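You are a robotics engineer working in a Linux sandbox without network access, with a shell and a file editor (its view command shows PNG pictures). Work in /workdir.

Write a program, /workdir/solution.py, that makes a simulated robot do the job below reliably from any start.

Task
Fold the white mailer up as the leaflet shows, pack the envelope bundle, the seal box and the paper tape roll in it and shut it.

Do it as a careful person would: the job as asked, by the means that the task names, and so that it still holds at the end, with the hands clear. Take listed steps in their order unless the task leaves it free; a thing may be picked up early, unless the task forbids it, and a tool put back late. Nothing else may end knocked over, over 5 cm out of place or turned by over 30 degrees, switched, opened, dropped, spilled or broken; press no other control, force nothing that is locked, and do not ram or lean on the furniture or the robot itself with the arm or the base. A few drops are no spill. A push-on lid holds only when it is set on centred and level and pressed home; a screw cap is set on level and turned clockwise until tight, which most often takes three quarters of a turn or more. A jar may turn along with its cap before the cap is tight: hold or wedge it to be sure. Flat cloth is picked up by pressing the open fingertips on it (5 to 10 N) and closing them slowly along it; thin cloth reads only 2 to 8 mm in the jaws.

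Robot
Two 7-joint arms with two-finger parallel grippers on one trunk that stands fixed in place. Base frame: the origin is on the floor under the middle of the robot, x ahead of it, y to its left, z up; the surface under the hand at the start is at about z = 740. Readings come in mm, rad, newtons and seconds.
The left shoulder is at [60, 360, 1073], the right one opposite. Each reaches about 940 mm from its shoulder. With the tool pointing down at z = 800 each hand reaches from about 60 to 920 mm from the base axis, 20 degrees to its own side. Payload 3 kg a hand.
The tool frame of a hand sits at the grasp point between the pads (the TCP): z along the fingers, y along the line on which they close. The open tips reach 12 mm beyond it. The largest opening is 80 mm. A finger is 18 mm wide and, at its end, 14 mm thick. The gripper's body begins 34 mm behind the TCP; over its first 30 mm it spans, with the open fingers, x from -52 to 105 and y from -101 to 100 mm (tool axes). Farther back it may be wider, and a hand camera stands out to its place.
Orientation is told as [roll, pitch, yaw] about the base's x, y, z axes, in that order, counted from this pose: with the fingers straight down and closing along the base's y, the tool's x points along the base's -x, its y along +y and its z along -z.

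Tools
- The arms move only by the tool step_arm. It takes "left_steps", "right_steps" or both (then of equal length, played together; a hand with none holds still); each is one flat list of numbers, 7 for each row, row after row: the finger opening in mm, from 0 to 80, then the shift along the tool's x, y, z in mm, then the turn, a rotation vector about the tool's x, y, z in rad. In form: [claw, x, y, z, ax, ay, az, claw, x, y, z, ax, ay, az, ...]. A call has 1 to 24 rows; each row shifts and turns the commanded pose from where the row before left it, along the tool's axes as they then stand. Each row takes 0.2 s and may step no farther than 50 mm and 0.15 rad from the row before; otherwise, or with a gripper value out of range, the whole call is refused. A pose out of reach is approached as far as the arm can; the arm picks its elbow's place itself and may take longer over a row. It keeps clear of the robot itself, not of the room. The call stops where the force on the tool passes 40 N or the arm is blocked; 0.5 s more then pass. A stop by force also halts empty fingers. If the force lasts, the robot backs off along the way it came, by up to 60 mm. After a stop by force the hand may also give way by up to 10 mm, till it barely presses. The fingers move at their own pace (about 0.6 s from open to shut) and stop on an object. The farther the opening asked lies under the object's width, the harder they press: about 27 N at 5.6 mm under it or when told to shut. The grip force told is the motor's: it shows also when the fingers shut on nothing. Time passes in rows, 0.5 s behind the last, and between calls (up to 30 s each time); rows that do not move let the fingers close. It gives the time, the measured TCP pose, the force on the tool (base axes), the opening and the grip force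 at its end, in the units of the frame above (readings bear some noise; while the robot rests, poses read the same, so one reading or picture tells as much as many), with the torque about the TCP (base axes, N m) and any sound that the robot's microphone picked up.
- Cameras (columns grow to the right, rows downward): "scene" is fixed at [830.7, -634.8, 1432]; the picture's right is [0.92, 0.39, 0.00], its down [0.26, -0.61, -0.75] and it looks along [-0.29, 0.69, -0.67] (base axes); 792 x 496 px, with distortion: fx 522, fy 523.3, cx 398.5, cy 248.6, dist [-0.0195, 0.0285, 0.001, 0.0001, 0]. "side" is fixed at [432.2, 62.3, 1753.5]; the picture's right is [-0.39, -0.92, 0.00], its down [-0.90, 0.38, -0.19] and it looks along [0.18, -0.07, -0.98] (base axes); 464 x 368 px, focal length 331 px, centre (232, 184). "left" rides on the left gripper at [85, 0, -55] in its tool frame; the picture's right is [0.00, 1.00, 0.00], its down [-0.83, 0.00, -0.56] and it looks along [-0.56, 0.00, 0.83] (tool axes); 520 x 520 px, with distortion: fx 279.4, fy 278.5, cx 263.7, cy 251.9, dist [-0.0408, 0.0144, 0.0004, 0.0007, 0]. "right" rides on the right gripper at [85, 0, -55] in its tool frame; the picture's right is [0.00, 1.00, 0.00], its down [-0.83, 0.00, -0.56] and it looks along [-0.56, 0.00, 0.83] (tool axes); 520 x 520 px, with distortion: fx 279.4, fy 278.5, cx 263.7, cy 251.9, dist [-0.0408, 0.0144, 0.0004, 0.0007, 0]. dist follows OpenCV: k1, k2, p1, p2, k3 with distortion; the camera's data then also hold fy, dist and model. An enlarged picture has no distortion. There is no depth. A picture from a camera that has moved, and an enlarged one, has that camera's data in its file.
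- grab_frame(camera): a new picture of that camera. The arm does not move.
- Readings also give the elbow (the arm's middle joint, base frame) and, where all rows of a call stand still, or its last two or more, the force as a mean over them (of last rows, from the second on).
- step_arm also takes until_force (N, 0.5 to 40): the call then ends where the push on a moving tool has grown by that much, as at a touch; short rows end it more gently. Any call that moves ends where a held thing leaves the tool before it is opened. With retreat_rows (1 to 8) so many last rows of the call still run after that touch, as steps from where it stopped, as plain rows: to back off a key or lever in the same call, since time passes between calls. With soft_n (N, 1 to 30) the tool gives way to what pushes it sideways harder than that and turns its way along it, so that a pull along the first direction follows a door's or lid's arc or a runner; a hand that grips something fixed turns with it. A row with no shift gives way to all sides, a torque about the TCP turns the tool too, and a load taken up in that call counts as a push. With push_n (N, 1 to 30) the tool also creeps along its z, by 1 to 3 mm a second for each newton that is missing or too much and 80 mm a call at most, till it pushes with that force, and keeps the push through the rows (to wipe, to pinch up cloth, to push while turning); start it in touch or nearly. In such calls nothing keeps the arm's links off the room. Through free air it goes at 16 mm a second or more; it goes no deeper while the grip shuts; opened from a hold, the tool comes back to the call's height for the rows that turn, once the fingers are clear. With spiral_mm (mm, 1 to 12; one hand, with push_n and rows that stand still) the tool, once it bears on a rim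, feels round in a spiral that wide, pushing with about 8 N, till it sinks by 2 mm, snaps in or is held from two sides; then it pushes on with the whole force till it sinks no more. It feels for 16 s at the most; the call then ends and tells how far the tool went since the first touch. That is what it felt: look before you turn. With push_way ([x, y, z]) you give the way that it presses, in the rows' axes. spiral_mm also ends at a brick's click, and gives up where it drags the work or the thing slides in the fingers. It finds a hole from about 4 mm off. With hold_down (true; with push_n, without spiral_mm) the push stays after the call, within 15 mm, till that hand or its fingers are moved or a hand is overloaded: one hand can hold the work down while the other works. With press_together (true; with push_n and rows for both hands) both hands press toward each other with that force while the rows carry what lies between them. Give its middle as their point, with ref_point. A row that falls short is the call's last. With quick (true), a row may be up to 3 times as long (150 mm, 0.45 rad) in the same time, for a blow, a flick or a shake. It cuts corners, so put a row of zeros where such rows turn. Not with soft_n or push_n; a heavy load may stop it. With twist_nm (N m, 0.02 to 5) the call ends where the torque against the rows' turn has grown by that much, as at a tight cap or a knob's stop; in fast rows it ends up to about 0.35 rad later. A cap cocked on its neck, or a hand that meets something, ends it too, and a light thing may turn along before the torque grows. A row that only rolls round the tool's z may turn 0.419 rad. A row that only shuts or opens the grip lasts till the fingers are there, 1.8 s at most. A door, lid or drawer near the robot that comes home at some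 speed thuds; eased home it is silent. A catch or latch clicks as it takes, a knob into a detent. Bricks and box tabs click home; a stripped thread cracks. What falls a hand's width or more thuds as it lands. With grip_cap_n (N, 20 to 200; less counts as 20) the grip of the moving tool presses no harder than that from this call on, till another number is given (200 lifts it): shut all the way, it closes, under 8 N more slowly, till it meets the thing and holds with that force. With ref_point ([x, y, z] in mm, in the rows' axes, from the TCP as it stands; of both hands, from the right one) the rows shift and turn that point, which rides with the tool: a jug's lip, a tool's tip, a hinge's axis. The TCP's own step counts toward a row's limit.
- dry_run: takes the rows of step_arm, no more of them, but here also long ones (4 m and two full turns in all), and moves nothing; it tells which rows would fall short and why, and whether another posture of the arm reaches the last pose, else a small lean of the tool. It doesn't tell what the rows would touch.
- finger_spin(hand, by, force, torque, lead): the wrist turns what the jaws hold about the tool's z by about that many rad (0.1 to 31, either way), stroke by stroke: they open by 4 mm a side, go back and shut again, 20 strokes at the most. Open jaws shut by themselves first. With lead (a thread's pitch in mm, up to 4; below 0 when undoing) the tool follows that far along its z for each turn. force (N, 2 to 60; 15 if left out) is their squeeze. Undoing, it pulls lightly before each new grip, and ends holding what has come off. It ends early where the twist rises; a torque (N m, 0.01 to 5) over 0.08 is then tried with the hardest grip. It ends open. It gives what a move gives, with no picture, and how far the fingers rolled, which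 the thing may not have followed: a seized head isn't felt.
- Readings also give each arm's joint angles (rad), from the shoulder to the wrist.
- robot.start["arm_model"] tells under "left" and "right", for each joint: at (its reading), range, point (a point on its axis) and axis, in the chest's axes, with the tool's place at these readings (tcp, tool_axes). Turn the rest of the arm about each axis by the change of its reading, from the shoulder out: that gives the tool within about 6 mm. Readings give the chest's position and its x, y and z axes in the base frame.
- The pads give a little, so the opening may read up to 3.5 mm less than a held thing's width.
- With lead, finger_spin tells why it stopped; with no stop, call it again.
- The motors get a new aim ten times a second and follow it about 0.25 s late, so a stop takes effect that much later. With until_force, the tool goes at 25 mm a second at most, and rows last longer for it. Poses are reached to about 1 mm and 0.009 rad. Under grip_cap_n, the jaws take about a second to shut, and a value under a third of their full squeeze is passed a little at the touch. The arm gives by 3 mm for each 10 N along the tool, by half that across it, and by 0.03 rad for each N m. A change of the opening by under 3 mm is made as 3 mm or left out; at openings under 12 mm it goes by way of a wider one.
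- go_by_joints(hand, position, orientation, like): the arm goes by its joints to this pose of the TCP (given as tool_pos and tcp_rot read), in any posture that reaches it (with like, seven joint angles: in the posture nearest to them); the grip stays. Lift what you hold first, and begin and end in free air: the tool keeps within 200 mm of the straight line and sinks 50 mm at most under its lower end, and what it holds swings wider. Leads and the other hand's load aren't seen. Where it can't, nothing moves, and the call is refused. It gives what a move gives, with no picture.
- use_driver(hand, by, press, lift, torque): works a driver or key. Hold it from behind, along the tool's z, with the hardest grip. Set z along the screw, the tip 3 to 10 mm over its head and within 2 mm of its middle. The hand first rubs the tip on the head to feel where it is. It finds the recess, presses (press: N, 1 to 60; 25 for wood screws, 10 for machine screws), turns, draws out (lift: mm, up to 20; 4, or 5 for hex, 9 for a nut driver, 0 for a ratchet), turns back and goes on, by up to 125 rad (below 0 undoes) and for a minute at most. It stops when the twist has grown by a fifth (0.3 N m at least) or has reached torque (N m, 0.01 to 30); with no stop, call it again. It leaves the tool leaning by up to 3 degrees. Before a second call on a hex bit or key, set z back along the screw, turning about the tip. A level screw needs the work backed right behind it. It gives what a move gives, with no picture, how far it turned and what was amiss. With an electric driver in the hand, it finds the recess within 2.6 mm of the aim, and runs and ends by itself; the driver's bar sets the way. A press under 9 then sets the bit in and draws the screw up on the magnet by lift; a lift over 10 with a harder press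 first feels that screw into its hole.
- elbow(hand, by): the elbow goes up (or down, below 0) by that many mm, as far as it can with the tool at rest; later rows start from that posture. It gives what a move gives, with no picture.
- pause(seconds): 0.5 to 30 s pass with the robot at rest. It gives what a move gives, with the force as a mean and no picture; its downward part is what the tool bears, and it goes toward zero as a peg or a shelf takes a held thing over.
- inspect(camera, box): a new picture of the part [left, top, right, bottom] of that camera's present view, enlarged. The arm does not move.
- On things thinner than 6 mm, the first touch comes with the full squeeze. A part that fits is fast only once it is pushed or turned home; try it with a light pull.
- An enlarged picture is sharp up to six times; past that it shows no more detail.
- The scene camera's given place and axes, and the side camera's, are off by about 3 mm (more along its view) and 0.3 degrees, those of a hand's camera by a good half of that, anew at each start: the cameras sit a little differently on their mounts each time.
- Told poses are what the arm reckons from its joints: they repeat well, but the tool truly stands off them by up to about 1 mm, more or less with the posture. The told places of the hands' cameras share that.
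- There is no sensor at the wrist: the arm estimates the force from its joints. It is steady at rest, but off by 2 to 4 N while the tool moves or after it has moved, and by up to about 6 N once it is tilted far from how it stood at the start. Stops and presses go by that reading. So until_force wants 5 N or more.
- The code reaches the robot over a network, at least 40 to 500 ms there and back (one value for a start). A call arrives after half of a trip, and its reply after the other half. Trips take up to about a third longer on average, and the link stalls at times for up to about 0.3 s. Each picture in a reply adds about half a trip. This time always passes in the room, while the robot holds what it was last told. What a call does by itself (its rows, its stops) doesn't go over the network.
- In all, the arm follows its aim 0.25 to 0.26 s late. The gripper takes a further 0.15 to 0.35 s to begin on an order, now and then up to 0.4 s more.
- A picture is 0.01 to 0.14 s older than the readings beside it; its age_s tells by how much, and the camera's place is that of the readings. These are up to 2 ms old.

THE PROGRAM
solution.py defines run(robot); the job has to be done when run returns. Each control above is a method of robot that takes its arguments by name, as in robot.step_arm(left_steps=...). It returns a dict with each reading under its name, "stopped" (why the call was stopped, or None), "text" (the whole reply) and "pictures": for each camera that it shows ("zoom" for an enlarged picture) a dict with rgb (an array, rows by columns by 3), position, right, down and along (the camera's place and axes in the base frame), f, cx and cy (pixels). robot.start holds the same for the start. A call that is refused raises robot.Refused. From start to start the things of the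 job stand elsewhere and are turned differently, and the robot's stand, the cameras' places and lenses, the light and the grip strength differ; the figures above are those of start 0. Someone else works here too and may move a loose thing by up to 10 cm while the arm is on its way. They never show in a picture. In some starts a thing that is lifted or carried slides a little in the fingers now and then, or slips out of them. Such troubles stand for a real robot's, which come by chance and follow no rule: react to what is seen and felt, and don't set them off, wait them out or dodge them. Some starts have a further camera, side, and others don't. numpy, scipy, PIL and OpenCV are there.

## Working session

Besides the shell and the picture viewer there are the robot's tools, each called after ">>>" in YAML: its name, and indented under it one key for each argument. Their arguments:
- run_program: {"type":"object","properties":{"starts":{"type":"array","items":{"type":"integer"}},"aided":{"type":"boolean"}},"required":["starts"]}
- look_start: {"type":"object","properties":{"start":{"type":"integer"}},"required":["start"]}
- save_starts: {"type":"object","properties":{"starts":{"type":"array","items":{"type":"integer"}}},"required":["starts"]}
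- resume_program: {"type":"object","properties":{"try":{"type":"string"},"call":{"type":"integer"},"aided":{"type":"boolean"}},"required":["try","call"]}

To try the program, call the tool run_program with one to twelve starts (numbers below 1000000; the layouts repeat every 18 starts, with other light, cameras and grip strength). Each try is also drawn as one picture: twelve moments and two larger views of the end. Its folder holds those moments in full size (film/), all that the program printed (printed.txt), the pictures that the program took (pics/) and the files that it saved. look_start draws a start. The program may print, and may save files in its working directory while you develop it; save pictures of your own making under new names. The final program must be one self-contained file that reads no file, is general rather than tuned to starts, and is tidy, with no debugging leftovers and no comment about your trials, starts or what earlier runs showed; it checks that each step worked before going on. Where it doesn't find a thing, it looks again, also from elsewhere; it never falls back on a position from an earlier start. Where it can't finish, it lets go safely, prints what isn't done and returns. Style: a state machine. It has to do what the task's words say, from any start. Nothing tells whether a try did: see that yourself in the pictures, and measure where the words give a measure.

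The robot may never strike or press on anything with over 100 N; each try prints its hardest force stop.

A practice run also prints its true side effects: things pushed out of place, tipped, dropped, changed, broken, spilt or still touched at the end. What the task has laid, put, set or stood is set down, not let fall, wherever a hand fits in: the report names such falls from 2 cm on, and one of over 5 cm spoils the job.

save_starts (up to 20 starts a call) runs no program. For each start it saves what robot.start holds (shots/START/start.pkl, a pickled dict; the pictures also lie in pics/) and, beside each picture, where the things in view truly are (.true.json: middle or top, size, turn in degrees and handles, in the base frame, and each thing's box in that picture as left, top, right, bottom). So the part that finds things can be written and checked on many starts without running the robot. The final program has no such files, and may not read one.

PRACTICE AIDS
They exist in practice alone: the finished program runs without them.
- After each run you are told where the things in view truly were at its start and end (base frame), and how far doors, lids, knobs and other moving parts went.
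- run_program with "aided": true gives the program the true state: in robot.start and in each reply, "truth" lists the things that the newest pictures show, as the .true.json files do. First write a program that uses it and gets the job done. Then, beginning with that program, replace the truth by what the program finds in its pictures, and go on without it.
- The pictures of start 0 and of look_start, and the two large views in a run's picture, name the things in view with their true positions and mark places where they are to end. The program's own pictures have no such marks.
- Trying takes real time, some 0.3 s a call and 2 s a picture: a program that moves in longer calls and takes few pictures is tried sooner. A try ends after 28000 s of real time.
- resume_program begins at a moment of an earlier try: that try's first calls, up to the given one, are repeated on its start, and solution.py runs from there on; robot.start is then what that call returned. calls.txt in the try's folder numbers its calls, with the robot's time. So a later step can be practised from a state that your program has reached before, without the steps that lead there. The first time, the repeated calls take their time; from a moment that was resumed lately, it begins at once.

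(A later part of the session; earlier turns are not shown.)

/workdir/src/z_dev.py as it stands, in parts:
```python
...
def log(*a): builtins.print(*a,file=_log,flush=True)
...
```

```bash
cd /workdir; cat > dev/B <<'EOF'
#!/bin/sh
# brief log of a run dir
grep -v '^\[\|^   ~\|^STATE' /workdir/runs/$1*/log.txt -h | sed -E 's/array\(//; s/ +/ /g' | cut -c1-${2:-150}
EOF
cat > dev/P <<'EOF'
#!/bin/sh
# part of a log: dev/P run fromcall tocall
awk -v a=$2 -v b=$3 '/^\[[0-9]+\]/{n=substr($1,2,length($1)-2)+0} n>=a&&n<=b' /workdir/runs/$1*/log.txt | grep -v 'feel_table\|look:\|stand_aside' | sed -E 's/ (bw|fw|[lr]fe|[lr]be|[lr]iw|[lr]ow|[lr]r)=(8[7-9]|9[0-2])\b//g; s/\.0\b//g; s/ +/ /g' | cut -c1-${4:-200}
EOF
chmod +x dev/B dev/P; ls -d runs/050*; dev/B 050_start1; echo; dev/B 050_start3
```

```text
runs/050_start1
runs/050_start3
 SPOT brown r=480 base=0 ([527.7, 137.8]), 49) ([528.0, 138.0, 748.0], 48.0, 0)
 SPOT red r=480 base=0 ([696.9, 149.7]), 173) ([698.0, 150.0, 748.0], -8.0, 0)
 SPOT blue r=480 base=0 ([ 697. , -406.2]), 0) ([697.0, -407.0, 748.0], 1.0, 0)
 SURVEY d=(-0.1,0.1,0.1) flat (643.0, -37.0, 180.0) up (545.0, -60.0, -90.0) {'left': (1, -1), 'right': (-1, 1)} {'brown': (794.0, 204.0, 0.0), 'red':
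 SPOT brown r=30 base=0 ([526.3, 138.8]), 49) ([528.0, 138.0, 748.0], 48.0, 0)
 SPOT brown r=480 base=0 ([794. , 202.6]), 60) ([796.0, 203.0, 748.0], 60.0, 0)
 SPOT red r=480 base=0 ([697. , 149.5]), 172) ([698.0, 150.0, 748.0], -8.0, 0)
 SPOT blue r=480 base=0 ([ 696.4, -406.2]), 0) ([697.0, -407.0, 748.0], 1.0, 0)
 SURVEY d=(-0.0,0.0,0.0) flat (643.0, -37.0, 180.0) up (545.0, -60.0, -90.0) {'left': (1, -1), 'right': (-1, 1)} {'red': (674.0, 210.0, 0.0)}
 SPOT red r=30 base=0 ([695. , 149.9]), 172) ([698.0, 150.0, 748.0], -8.0, 0)
 SPOT brown r=480 base=0 ([793.7, 203.9]), 60) ([796.0, 203.0, 748.0], 60.0, 0)
 SPOT red r=480 base=0 ([676.1, 208.5]), 149) ([677.0, 208.0, 748.0], -30.0, 0)
 SPOT blue r=480 base=0 ([ 697.4, -405.5]), 0) ([697.0, -407.0, 748.0], 1.0, 0)
 SURVEY d=(0.1,0.6,0.2) flat (643.0, -17.0, 180.0) up (545.0, -40.0, -90.0) {'left': (1, -1), 'right': (-1, 1)} {}
 CONFIRM share=0.92 d=(0.1,0.6,0.2) 
 TRACK [] share=0.87 0.2s d=(-0.9,-0.3,-0.1) 
 CONFIRM share=0.93 d=(0.0,0.0,0.0) 
 TRACK ['bw', 'l'] share=0.85 1.2s d=(-0.4,1.3,-0.2) rr=4/0
 CONFIRM share=0.94 d=(0.0,0.0,0.0) 
 TRACK ['fw'] share=0.83 0.5s d=(2.1,0.7,-0.1) 
 CONFIRM share=0.83 d=(0.0,0.0,0.0) rr=4/0
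 TRACK ['bw', 'l', 'rbe', 'lbe'] share=0.75 4.1s d=(-1.2,0.3,-0.0) fw=20/16 row=3/0
 CONFIRM share=0.81 d=(0.0,0.0,0.0) low=3/0
 TRACK ['bw', 'l', 'fw', 'rfe', 'lfe'] share=0.85 2.8s d=(1.6,0.6,0.3) rr=3/-0 lfe=-3/-1
 CONFIRM share=0.87 d=(0.0,0.0,0.0) 
 TRACK ['bw', 'l'] share=0.87 0.9s d=(3.2,1.1,0.2) 
 TRACK ['bw', 'l'] share=0.47 0.8s d=(3.0,-28.1,-0.0) bw=97/84!! l=-7/10!!
 TRACK ['bw', 'l'] share=0.90 0.9s d=(3.7,0.2,0.3) 
 TRACK ['bw', 'l'] share=0.87 0.8s d=(3.8,0.3,0.3) 
 TRACK ['bw', 'l'] share=0.87 0.9s d=(1.4,0.3,0.4) 
 TRACK ['bw', 'l', 'rfe'] share=0.90 1.2s d=(3.5,-0.0,0.2) low=9/0!!
 TRACK ['bw', 'l', 'rfe'] share=0.82 1.0s d=(3.5,0.1,0.2) 
 TRACK ['bw', 'l', 'rfe'] share=0.88 1.1s d=(4.3,0.2,0.3) 
 TRACK ['bw', 'l', 'rfe'] share=0.85 1.0s d=(4.3,0.2,0.2) 
 TRACK ['bw', 'l', 'rfe'] share=0.86 1.1s d=(1.3,1.0,0.4) low=14/0!!
 TRACK ['bw', 'l', 'rbe'] share=0.92 1.1s d=(3.5,-0.0,-0.0) low=6/0
 TRACK ['bw', 'l', 'row', 'rr'] share=0.91 1.1s d=(2.7,0.2,0.1) low=5/0
PRINT While locking the sides: a hand is blocked.
 TRACK ['bw', 'l', 'row', 'rr', 'riw'] share=0.67 4.8s d=(-1.3,-1.4,0.1) fw=88/85 rfe=94/89 rbe=87/84 rr=-11/5!!
 CONFIRM share=0.87 d=(0.0,0.0,0.0) 
 TRACK ['bw', 'l'] share=0.90 0.9s d=(2.9,0.6,0.3) 
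 TRACK ['bw', 'l'] share=0.85 0.8s d=(2.9,0.7,0.3) 
 TRACK ['bw', 'l'] share=0.92 0.8s d=(3.4,0.7,0.2) 
 TRACK ['bw', 'l'] share=0.85 0.8s d=(3.4,0.8,0.2) 
 TRACK ['bw', 'l'] share=0.85 0.9s d=(1.8,0.4,0.4) low=3/0
 TRACK ['bw', 'l', 'row', 'rr', 'riw'] share=0.81 2.0s d=(2.8,0.9,-0.1) rr=95/87!!
 TRACK [] share=0.67 0.3s d=(-1.0,0.5,0.3) rfe=84/89
 CONFIRM share=0.96 d=(0.0,0.0,0.0) 
 TRACK [] share=0.90 0.2s d=(-1.2,0.0,0.1) 
 TRACK ['lfe'] share=0.88 0.5s d=(-1.5,0.1,0.2) 
 TRACK ['lbe'] share=0.89 0.5s d=(-1.1,0.6,0.2) 
 TRACK ['low', 'lr'] share=0.87 0.4s d=(-1.1,0.8,0.2) 
 TRACK ['low', 'lr', 'liw'] share=0.93 1.5s d=(-1.3,0.6,0.3) 
 TRACK ['low', 'lr', 'liw'] share=0.86 1.4s d=(-1.7,0.6,0.3) liw=87/90
 TRACK [] share=0.57 0.4s d=(2.1,1.0,-0.5) rfe=82/89 lr=97/90
 SPOT brown r=30 base=0 ([792.8, 204.2]), 61) ([796.0, 203.0, 748.0], 60.0, 0)
 SPOT brown r=45 base=2 ([551.1, -40.3]), 88) ([553.0, -41.0, 751.0], 88.0, 0)
 TRACK [] share=0.49 0.4s d=(2.5,1.1,-0.9) low=705/90!!
 SPOT red r=30 base=0 ([675.1, 208.5]), 151) ([677.0, 208.0, 748.0], -30.0, 0)
 SPOT red r=45 base=19 ([551.1, -40. ]), 0) ([553.0, -40.0, 768.0], -1.0, 0)
 TRACK [] share=0.59 0.4s d=(-1.7,0.8,0.4) t=7/0 rw=3/-0
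 SPOT blue r=30 base=0 ([ 697.2, -408.5]), 0) ([697.0, -407.0, 748.0], 1.0, 0)
 SPOT blue r=45 base=35 ([552., -44.]), 0) ([551.0, -43.0, 784.0], -34.0, 0)
 TRACK [] share=0.62 0.3s d=(1.2,0.8,-0.6) rfe=83/89
 CONFIRM share=0.83 d=(0.0,0.0,0.0) 
 TRACK [] share=0.86 0.2s d=(2.5,1.0,0.1) fw=92/89
 TRACK ['rw'] share=0.84 0.5s d=(-0.3,1.0,0.6) fw=93/89
 TRACK [] share=0.78 0.3s d=(-0.9,0.9,0.2) 
 CONFIRM share=0.87 d=(0.0,0.0,0.0) 
 TRACK [] share=0.82 0.2s d=(-2.0,0.3,-0.2) 
 TRACK ['lw'] share=0.78 0.6s d=(-0.9,0.4,-0.0) fw=92/89
 TRACK [] share=0.65 0.3s d=(1.8,0.8,-0.6) l=5/8
 TRACK [] share=0.39 0.4s d=(-1.1,-2.9,-0.1) l=12/8 rfe=79/89!! row=92/90 rw=101/98 low=83/90 lw=89/97
 TRACK [] share=0.66 0.3s d=(3.1,0.2,-0.5) rfe=85/89
 TRACK [] share=0.39 0.3s d=(3.2,-0.9,-0.5) t=3/0 low=86/90
 TRACK [] share=0.75 0.3s d=(1.4,0.9,0.9) t=6/0
 CONFIRM share=0.98 d=(0.0,0.0,0.0) lbe=123/89!!
 TRACK [] share=0.71 0.3s d=(2.1,1.0,-0.2) lbe=123/90!!
 TRACK ['l', 't'] share=0.77 0.9s d=(2.8,0.5,-0.3) 
 TRACK ['l', 't'] share=0.53 3.8s d=(0.3,0.6,-0.9) l=191/92!! rfe=107/89!! lfe=108/89!!
PRINT The mailer is folded, packed and shut.

 SPOT brown r=480 base=0 ([722.6, 289.3]), 144) ([720.0, 292.0, 748.0], 150.0, 0)
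 SPOT red r=480 base=0 ([466.7, 147.8]), 116) ([467.0, 148.0, 748.0], 116.0, 0)
 SPOT blue r=480 base=0 ([ 522.2, -329.9]), 0) ([523.0, -330.0, 748.0], 87.0, 0)
 SURVEY d=(-0.5,-0.4,0.3) flat (588.0, -43.0, 0.0) up (545.0, -20.0, -90.0) {'left': (1, 1), 'right': (-1, -1)} {'red': (440.0, 240.0, 0.0)}
 SPOT red r=30 base=0 ([466.4, 149.3]), 116) ([467.0, 148.0, 748.0], 116.0, 0)
 SPOT brown r=480 base=0 ([722.8, 289. ]), 144) ([720.0, 292.0, 748.0], 150.0, 0)
 SPOT red r=480 base=0 ([441.9, 238.7]), 150) ([441.0, 239.0, 748.0], 150.0, 0)
 SPOT blue r=480 base=0 ([ 522.5, -329.2]), 0) ([523.0, -330.0, 748.0], 87.0, 0)
 SURVEY d=(-0.5,-0.5,0.2) flat (588.0, -43.0, 0.0) up (545.0, -20.0, -90.0) {'left': (1, 1), 'right': (-1, -1)} {}
 CONFIRM share=0.91 d=(-0.5,-0.5,0.2) 
 TRACK [] share=0.91 0.2s d=(-0.2,0.6,0.1) 
 CONFIRM share=0.94 d=(0.0,0.0,0.0) 
 TRACK ['bw', 'l'] share=0.91 1.5s d=(-0.7,-0.8,0.2) 
 CONFIRM share=0.94 d=(0.0,0.0,0.0) 
 TRACK ['fw'] share=0.90 0.4s d=(-0.7,0.2,-0.1) 
 CONFIRM share=0.86 d=(0.0,0.0,0.0) 
 TRACK ['bw', 'l', 'rbe', 'lbe'] share=0.90 4.0s d=(-0.7,0.6,0.1) lr=4/-0
 CONFIRM share=0.69 d=(0.0,0.0,0.0) 
 TRACK ['bw', 'l', 'fw', 'rfe', 'lfe'] share=0.82 2.8s d=(-0.0,-0.4,-0.0) t=-1/1
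 CONFIRM share=0.56 d=(0.0,0.0,0.0) 
 TRACK ['bw', 'l'] share=0.93 0.8s d=(0.2,-0.9,0.0) 
 TRACK ['bw', 'l', 'lfe'] share=0.89 0.9s d=(0.3,-0.8,-0.1) 
 TRACK ['bw', 'l', 'lbe'] share=0.90 1.2s d=(0.4,-0.3,0.0) 
 TRACK ['bw', 'l', 'low', 'lr'] share=0.91 1.0s d=(0.2,0.2,0.1) 
 TRACK ['bw', 'l', 'low', 'lr', 'liw'] share=0.74 2.0s d=(0.3,-0.9,0.3) lr=104/70!! liw=92/107!!
PRINT While locking the sides: a hand is blocked.
 TRACK ['bw', 'l', 'low', 'lr', 'liw'] share=0.66 2.6s d=(-1.8,-0.0,-0.1) t=24/1!! low=86/50!! lr=122/67!! liw=94/7!!
 CONFIRM share=0.92 d=(0.0,0.0,0.0) 
 TRACK ['bw', 'l'] share=0.96 0.8s d=(0.9,-0.7,0.2) 
PRINT While locking the sides: a hand is blocked.
 TRACK ['bw', 'l', 'low', 'lr', 'liw'] share=0.75 4.1s d=(-1.1,0.5,-0.2) t=26/1!! lr=56/69!! liw=21/7!!
 CONFIRM share=0.93 d=(0.0,0.0,0.0) 
 TRACK ['bw', 'l'] share=0.95 0.8s d=(0.0,-0.9,0.1) 
PRINT While locking the sides: a hand is blocked.
 TRACK ['bw', 'l', 'low', 'lr', 'liw'] share=0.76 3.7s d=(-0.7,0.9,-0.6) t=20/1!! lr=62/71!! liw=16/7!!
 CONFIRM share=0.94 d=(0.0,0.0,0.0) 
 TRACK ['bw', 'l'] share=0.96 0.7s d=(0.4,-0.4,0.3) 
PRINT Given up on locking the left side. Not done: locking the sides, packing the three things, folding the wings, folding the tuck, shutting the lid.
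```

```bash
cd /workdir && ls && wc -l src/*.py
```

```text
dev
pics
runs
shots
solution.py
src
start0
summ.py
  289 src/a_base.py
  146 src/b_model.py
  339 src/c_eyes.py
  451 src/d_ops.py
  113 src/e_plan.py
  373 src/f_job.py
  107 src/z_dev.py
 1818 total
```

```bash
cd /workdir && cat src/a_base.py src/b_model.py
```

```text
"""Fold the white mailer, pack the three things in it and shut it."""
import re
from collections import Counter, namedtuple

import cv2
import numpy as np
from scipy.optimize import least_squares
from scipy.spatial.distance import cdist
from scipy.spatial.transform import Rotation

EX, EY, EZ = np.eye(3)
HANDS = ('left', 'right')
OUTWARD = {'left': 1, 'right': -1}
TABLE = 740.0       # nominal height of the table top; the hands feel the exact one
OVER_ALL = 260.0    # at this height a hand clears the standing lid
TIP = 11.5          # from the TCP to the end of a finger
FINGER = 13.5       # a fingertip's thickness; it is 2 * HALF wide
HALF = 9.0
DOWN = np.diag([-1.0, 1.0, -1.0])


class Trouble(Exception):
    """A step did not go as planned."""


# ---------------------------------------------------------------- geometry

def vec(*values):
    return np.array(values, float)


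def unit(vectors):
    return vectors / (np.linalg.norm(vectors, axis=-1, keepdims=True) + 1e-9)


def cos(degrees):
    return np.cos(np.radians(degrees))


def sin(degrees):
    return np.sin(np.radians(degrees))


def wrap(degrees):
    return (degrees + 180) % 360 - 180


def rot(axis, degrees):
    return Rotation.from_rotvec(np.asarray(axis, float) * np.radians(degrees)).as_matrix()


def rotvec(R):
    return Rotation.from_matrix(R).as_rotvec()


def bearing(direction):
    return np.degrees(np.arctan2(direction[1], direction[0]))


def attitude(heading, lean=0.0, roll=0.0):
    """Tool axes: fingers down, the camera's side toward `heading`; the hand then leans that
    way by `lean`, and sideways by `roll` (toward the tool's +y)."""
    return rot(EZ, heading - 180) @ rot(EY, -lean) @ rot(EX, -roll) @ DOWN


class Pose(namedtuple('Pose', 'p R opening')):
    """Place and axes of a TCP, with the opening of the jaws."""

    def shifted(self, by):
        return self._replace(p=self.p + by)

    def opened(self, opening):
        return self._replace(opening=opening)

    def toward(self, other, share):
        turn = Rotation.from_rotvec(rotvec(self.R.T @ other.R) * share).as_matrix()
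        return Pose(self.p + (other.p - self.p) * share, self.R @ turn, other.opening)


class Frame:
    """A frame that lies on the table: u along its yaw, v to the left of that, z up."""

    def __init__(self, x, y, yaw):
        self.origin = vec(x, y, TABLE)
        self.yaw = yaw
        self.R = rot(EZ, yaw)

    def place(self, points):
        return np.asarray(points, float) @ self.R.T + self.origin

    def local(self, points):
        return (np.asarray(points, float) - self.origin) @ self.R

    def pose(self, point, R, opening, part=(0, 0, 0)):
        """The pose that puts `part` of the hand (tool axes) at `point` of this frame."""
        return Pose(self.place(vec(*point) - R @ vec(*part)), self.R @ R, opening)

    def toward(self, other, share):
        x, y, _ = self.origin + (other.origin - self.origin) * share
        return Frame(x, y, self.yaw + wrap(other.yaw - self.yaw) * share)


# ---------------------------------------------------------------- the arms

ELBOW_OUT = 64.0    # with its elbow swung out so far, a wrist stays well bent and away from the other arm


def arm_at(model, angles):
    """The TCP's place, the tool's turn and the elbow's swing to the left, at these joint angles."""
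    R, shift, joints = np.eye(3), np.zeros(3), []
    for axis, point, at, angle in zip(model['axis'], model['point'], model['at'], angles):
        joints.append(R @ point + shift)
        turned = R @ rot(axis, np.degrees(angle - at))
        R, shift = turned, shift + (R - turned) @ point
    upper_arm, line = joints[3] - joints[0], unit(joints[4] - joints[0])
    up = unit(EZ - line * line[2])
    return R @ model['tcp'] + shift, R, bearing((upper_arm @ up, upper_arm @ np.cross(up, line)))


class Arms:
    """Turns lists of poses into step_arm calls and keeps track of where the hands are told to be."""

    def __init__(self, robot):
        self.robot = robot
        self.reply = robot.start
        self.clicks = 0
        self.aim = {hand: self.measured(hand) for hand in HANDS}

    def call(self, name, **arguments):
        try:
            reply = getattr(self.robot, name)(**arguments)
        except self.robot.Refused as refusal:
            raise Trouble(f'{name} was refused: {refusal}')
        if 'left_tool_pos' in reply:
            self.reply = reply
        self.clicks += any('click' in line for line in reply['text'].splitlines() if line.startswith('heard'))
        return reply

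    def measured(self, hand):
        R = Rotation.from_euler('xyz', self.reply[hand + '_tcp_rot']).as_matrix() @ DOWN
        return Pose(vec(*self.reply[hand + '_tool_pos']), R, float(np.clip(self.reply[hand + '_opening'], 0, 80)))

    def force(self, hand):
        return vec(*self.reply[hand + '_wrist_force'])

    def sync(self, hand):
        self.aim[hand] = self.measured(hand).opened(self.aim[hand].opening)

    def _rows(self, hand, way, step, turn):
        rows, last = [], self.aim[hand]
        for pose in way:
            shift, angle = np.linalg.norm(pose.p - last.p), np.linalg.norm(rotvec(last.R.T @ pose.R))
            count = max(1, int(np.ceil(max(shift / step, angle / turn) - 1e-6)))
            rows += [last.toward(pose, (i + 1) / count) for i in range(count)]
            last = pose
        return rows

    def _steps(self, hand, rows):
        steps, last = [], self.aim[hand]
        for pose in rows:
            steps += [pose.opening, *last.R.T @ (pose.p - last.p), *rotvec(last.R.T @ pose.R)]
            last = pose
        return [float(value) for value in steps]

    def play(self, ways, step=40.0, turn=0.14, **options):
        """Play the ways (hand -> poses) until a stop; returns its reason and the rows left over."""
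        rows = {hand: self._rows(hand, way, step, turn) for hand, way in ways.items()}
        count = max(map(len, rows.values()))
        rows = {hand: way + way[-1:] * (count - len(way)) for hand, way in rows.items()}
        for first in range(0, count, 24):
            part = {hand: way[first:first + 24] for hand, way in rows.items()}
            reply = self.call('step_arm', **{hand + '_steps': self._steps(hand, part[hand]) for hand in part}, **options)
            if reply['stopped']:
                found = re.search(r'row (\d+)', reply['stopped'])
                at = min(first + (int(found.group(1)) - 1 if found else 0), count - 1)
                for hand, way in rows.items():
                    self.aim[hand] = self.measured(hand).opened(way[at].opening)
                return reply['stopped'], {hand: way[at:] for hand, way in rows.items()}
            for hand in part:
                self.aim[hand] = part[hand][-1]
        return None, None

    def together(self, ways, step=40.0, turn=0.14, **options):
        """Play the ways to their end. One force stop is taken for a jolt; a second means an obstacle."""
        jolts = 0
        for _ in range(12):
            stop, ways = self.play(ways, step, turn, **options)
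            if not stop:
                return
            jolts += 'left the tool' not in stop
            if jolts > 1:
                break
        raise Trouble('a hand is blocked')

    def move(self, hand, *way, **options):
        self.together({hand: list(way)}, **options)

    def settle(self, hands):
        """In free air: check that the hands got where they were sent, and reckon on from there."""
        misses = [np.linalg.norm(self.measured(hand).p - self.aim[hand].p) for hand in hands]
        for hand in hands:
            self.sync(hand)
        if max(misses) > 15:
            raise Trouble('a place is out of reach')

    def heading(self, hand, R):
        """The camera's bearing, counted within the range that this wrist can roll through."""
        lowest = 95 if hand == 'right' else -95
        return (bearing(R[:, 0]) - lowest) % 360 + lowest

    def travel(self, goals, height=250.0):
        """Go up to `height` over the table, across, and down to the goals (hand -> pose)."""
        stages = [{}, {}, {}]
        for hand, goal in goals.items():
            start = self.aim[hand]
            level = np.clip(max(start.p[2], goal.p[2]), TABLE + height, TABLE + max(height, OVER_ALL))
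            top0, top1 = (pose.shifted(EZ * max(0, level - pose.p[2])) for pose in (start, goal))
            h0, h1 = self.heading(hand, start.R), self.heading(hand, goal.R)
            plain0, plain1 = top0._replace(R=rot(EZ, -h0) @ start.R), top1._replace(R=rot(EZ, -h1) @ goal.R)
            across = []
            for share in (0.25, 0.5, 0.75, 1):
                pose = plain0.toward(plain1, share)
                across.append(pose._replace(R=rot(EZ, h0 + (h1 - h0) * share) @ pose.R))
            for stage, way in zip(stages, ([top0], across, [goal])):
                stage[hand] = way
        ways = {hand: [] for hand in goals}
        for stage in stages:
            rows = {}
            for hand, way in stage.items():
                kept, self.aim[hand] = self.aim[hand], (ways[hand] or [self.aim[hand]])[-1]
                rows[hand] = self._rows(hand, way, 45.0, 0.14)
                self.aim[hand] = kept
            count = max(map(len, rows.values()))
            for hand in rows:
                ways[hand] += rows[hand] + rows[hand][-1:] * (count - len(rows[hand]))
        self.together({hand: way + way[-1:] * 3 for hand, way in ways.items()}, step=46.0, turn=0.145)
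        self.settle(goals)
        self.together({hand: [goal] for hand, goal in goals.items()})

    def set_elbow(self, hand, swing):
        """High in free air: swing the elbow out by this angle from straight up."""
        model, now = self.robot.start['arm_model'][hand], vec(*self.reply[hand + '_joint angles'])
        place, R, _ = arm_at(model, now)

        def errors(angles):
            new_place, new_R, new_swing = arm_at(model, angles)
            return [*new_place - place, *200 * rotvec(R.T @ new_R), 3 * (OUTWARD[hand] * new_swing - swing)]

        guess = vec(-1.2, 1, 1.7, 2.2, -0.8, 1.3, -0.3) if swing else vec(0.3, 0, 0, 2.2, 0, 1, -0.5)
        like = least_squares(errors, guess, bounds=np.transpose(model['range'])).x
        if np.abs(like - now).max() > 0.2:
            self.call('go_by_joints', hand=hand, position=self.reply[hand + '_tool_pos'],
                      orientation=self.reply[hand + '_tcp_rot'], like=like.tolist())
            self.sync(hand)

    def grip(self, hand, opening, **options):
        self.move(hand, self.aim[hand].opened(opening), **options)

    def wait(self, seconds):
        self.call('pause', seconds=seconds)

    def touch(self, hand, way, reach=12.0):
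        """Feel along `way` until something is met; returns the pose of the touch, or None."""
        stop, _ = self.play({hand: [self.aim[hand].shifted(way * reach)]}, step=1.5, until_force=6)
        if not stop:
            return None
        touched = self.aim[hand]
        self.play({hand: [touched.shifted(-way * 5)]})
        self.sync(hand)
        return touched

    def press(self, hand, newtons=23):
        """Press straight down with this hand and keep pressing."""
        for _ in range(4):
            pose = self.aim[hand]
            stop, _ = self.play({hand: [pose] * 3}, push_n=newtons, hold_down=True, push_way=[float(c) for c in -pose.R[2]])
            self.sync(hand)
            if not stop and self.force(hand)[2] > newtons / 2:
                return
        raise Trouble('the holding hand does not bear on the card')

    def lift_off(self, hand):
        """End a press."""
        clear = self.aim[hand].shifted(EZ * 40)
        for _ in range(2):
            stop, _ = self.play({hand: [clear]})
            self.sync(hand)
            if not stop:
                break


# ---------------------------------------------------------------- the mailer's measures (mm)

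CARD = 2.3
HALF_LENGTH, HALF_DEPTH = 83.3, 51.5    # the floor, to its creases
FRONT_HEIGHT, BACK_HEIGHT = 63.5, 63.1
LID_CHAIN = 219.5                       # back wall, lid and tuck end to end
SIDE_CHAIN = 131.2                      # outer wall, rim and inner wall end to end
SIDE_HALF = 53.0
EAR_TIP = 127.3
PIVOT = vec(0, 43, 0)                   # about this point the flat blank turns in the least room
INNER, RIM = 76.5, 64.15                # where a finished side has the crease of its inner wall
WING_HINGE = 72.0
LID, TUCK = 99.6, 56.8


def rectangle(width, length):
    return tuple((u * width / 2, v * length / 2) for u, v in ((1, 1), (-1, 1), (-1, -1), (1, -1)))


def circle(diameter):
    return tuple((diameter / 2 * cos(angle), diameter / 2 * sin(angle)) for angle in range(0, 360, 15))


# A thing is gripped `reach` from its middle, which keeps the hand away from the lid.
# `mark` is the part of its top that lacks its colour.
Thing = namedtuple('Thing', 'name colour height reach outline mark')
THINGS = (Thing('envelope bundle', 'brown', 17, 14, rectangle(56, 87), rectangle(56, 28)),
          Thing('seal box', 'red', 16, 9, rectangle(40, 52), rectangle(1, 1)),
          Thing('paper tape roll', 'blue', 16, 8, circle(46), circle(27)))

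# A panel of the flat blank. It turns about `axis` through `hinge`; a positive fold lifts it inward.
Panel = namedtuple('Panel', 'parent hinge axis outline')
SIDES = {1: 'right', -1: 'left'}


def cut_pattern():
    def arc(u, v, radius, start, end):
        return [(u + radius * cos(angle), v + radius * sin(angle)) for angle in np.linspace(start, end, 7)]

    def across(parent, v, way, half):
        return Panel(parent, (0, v), (way, 0), half + [(-u, v) for u, v in half[::-1]])

    panels = {'floor': across(None, 0, 0, [(83.3, -51.5), (83.3, 51.5)]),
              'front wall': across('floor', -51.5, -1, [(79.9, -51.5), (79.9, -114.8)] + arc(0, -114.8, 11, 0, 80)),
              'back wall': across('floor', 51.5, 1, [(79.9, 51.5), (79.9, 114.6)]),
              'lid': across('back wall', 114.6, 1, [(72, 114.6), (72, 214.2)]),
              'tuck': across('lid', 214.2, 1, [(67.5, 214.2)] + arc(45.5, 249, 22, 0, 90))}
    ear = [(79.9, 55.3), (123.3, 55.3), (127.3, 58.8), (127.3, 97), (101.9, 111.3), (79.9, 112.8)]
    wing = [(72, 118), (82, 119.5), (95, 125), (107, 134), (116.5, 144.5), (123, 155.5), (126, 165), (126, 188.5), (72, 207.8)]
    inner = [(153.1, 49), (214.3, 45.6), (214.3, 9.5), (217, 9.5)]
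    for side, word in SIDES.items():
        for name, parent, outline in (
                ('front ear', 'front wall', [(u, -v) for u, v in ear]),
                ('back ear', 'back wall', ear),
                ('outer wall', 'floor', [(83.3, 53), (146.3, 53), (146.3, -53), (83.3, -53)]),
                ('rim', word + ' outer wall', [(146.3, 53), (153.1, 53), (153.1, -53), (146.3, -53)]),
                ('inner wall', word + ' rim', inner + [(u, -v) for u, v in inner[::-1]]),
                ('wing', 'lid', wing)):
            panels[f'{word} {name}'] = Panel(parent, (side * outline[0][0], 0), (0, -side), [(side * u, v) for u, v in outline])
    return panels


PANELS = cut_pattern()


def panel_raster():
    """The number of the panel (from 1) at each half millimetre of the flat blank, 0 beside it."""
    raster = np.zeros((1201, 1201), np.uint8)
    for number, panel in enumerate(PANELS.values(), 1):
        cv2.fillPoly(raster, [np.round(vec(*panel.outline) * 2 + 600).astype(np.int32)], number)
    return raster


RASTER = panel_raster()


def panel_at(points):
    cells = np.clip(points[..., :2] * 2 + 600.5, 0, 1200).astype(int)
    return RASTER[cells[..., 1], cells[..., 0]]


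def edge_samples(spacing=6.0):
    """Points along the panels' edges: their panel, place, outward direction, and whether the edge is a cut one."""
    samples = []
    for index, panel in enumerate(PANELS.values()):
        corners = vec(*[(u, v, 0) for u, v in panel.outline])
        for start, end in zip(corners, np.roll(corners, -1, 0)):
            length = np.linalg.norm(end - start)
            outward = np.cross(end - start, EZ) / length
            outward *= 1 if panel_at((start + end) / 2 - outward) == index + 1 else -1
            count = int(length / spacing + 0.5)
            samples += [(index, start + (end - start) * (i + 0.5) / count, outward) for i in range(count)]
    panel, place, outward = map(np.array, zip(*samples))
    return panel, place, outward, panel_at(place + outward) == 0


EDGE_PANEL, EDGE_PLACE, EDGE_OUTWARD, EDGE_CUT = edge_samples()


class Mailer(Frame):
    """Where the mailer lies and how far each panel is folded (degrees)."""

    def __init__(self, x, y, yaw, folds=None):
        super().__init__(x, y, yaw)
        self.folds = dict.fromkeys(PANELS, 0.0) | (folds or {})

    def at(self, frame):
        return Mailer(*frame.origin[:2], frame.yaw, self.folds)

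    def folded(self, folds):
        return Mailer(*self.origin[:2], self.yaw, self.folds | folds)

    def panel_frames(self):
        """For each panel, the turn and shift that take its middle plane from the flat blank into the room."""
        frames = {None: (self.R, self.origin + EZ * CARD / 2)}
        for name, panel in PANELS.items():
            R, shift = frames[panel.parent]
            if self.folds[name]:
                hinge, turned = vec(*panel.hinge, 0), R @ rot((*panel.axis, 0), self.folds[name])
                R, shift = turned, shift + (R - turned) @ hinge
            frames[name] = R, shift
        return [np.array(part) for part in zip(*[frames[name] for name in PANELS])]

    def outlines(self):
        return [vec(*panel.outline) @ R[:, :2].T + shift for panel, R, shift in zip(PANELS.values(), *self.panel_frames())]

    def height(self, name):
        """How far the highest corner of a panel is lifted."""
        return self.outlines()[list(PANELS).index(name)][:, 2].max() - TABLE - CARD / 2

    def edges(self):
        """The edge samples in the room: places, outward directions and their panels' normals."""
        R, shift = (part[EDGE_PANEL] for part in self.panel_frames())
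        return np.einsum('nij,nj->ni', R, EDGE_PLACE) + shift, np.einsum('nij,nj->ni', R, EDGE_OUTWARD), R[:, :, 2]

    def first_hit(self, eye, points):
        """How far toward each point a ray from `eye` gets before it meets card, as a share of the way."""
        nearest = np.full(points.shape[:-1], np.inf)
        for number, (R, shift) in enumerate(zip(*self.panel_frames()), 1):
            start, rays = (eye - shift) @ R, (points - eye) @ R
            share = -start[2] / np.where(rays[..., 2] == 0, 1e-9, rays[..., 2])
            hit = (share > 0) & (share < nearest) & (panel_at(start + rays * share[..., None]) == number)
            nearest[hit] = share[hit]
        return nearest
```

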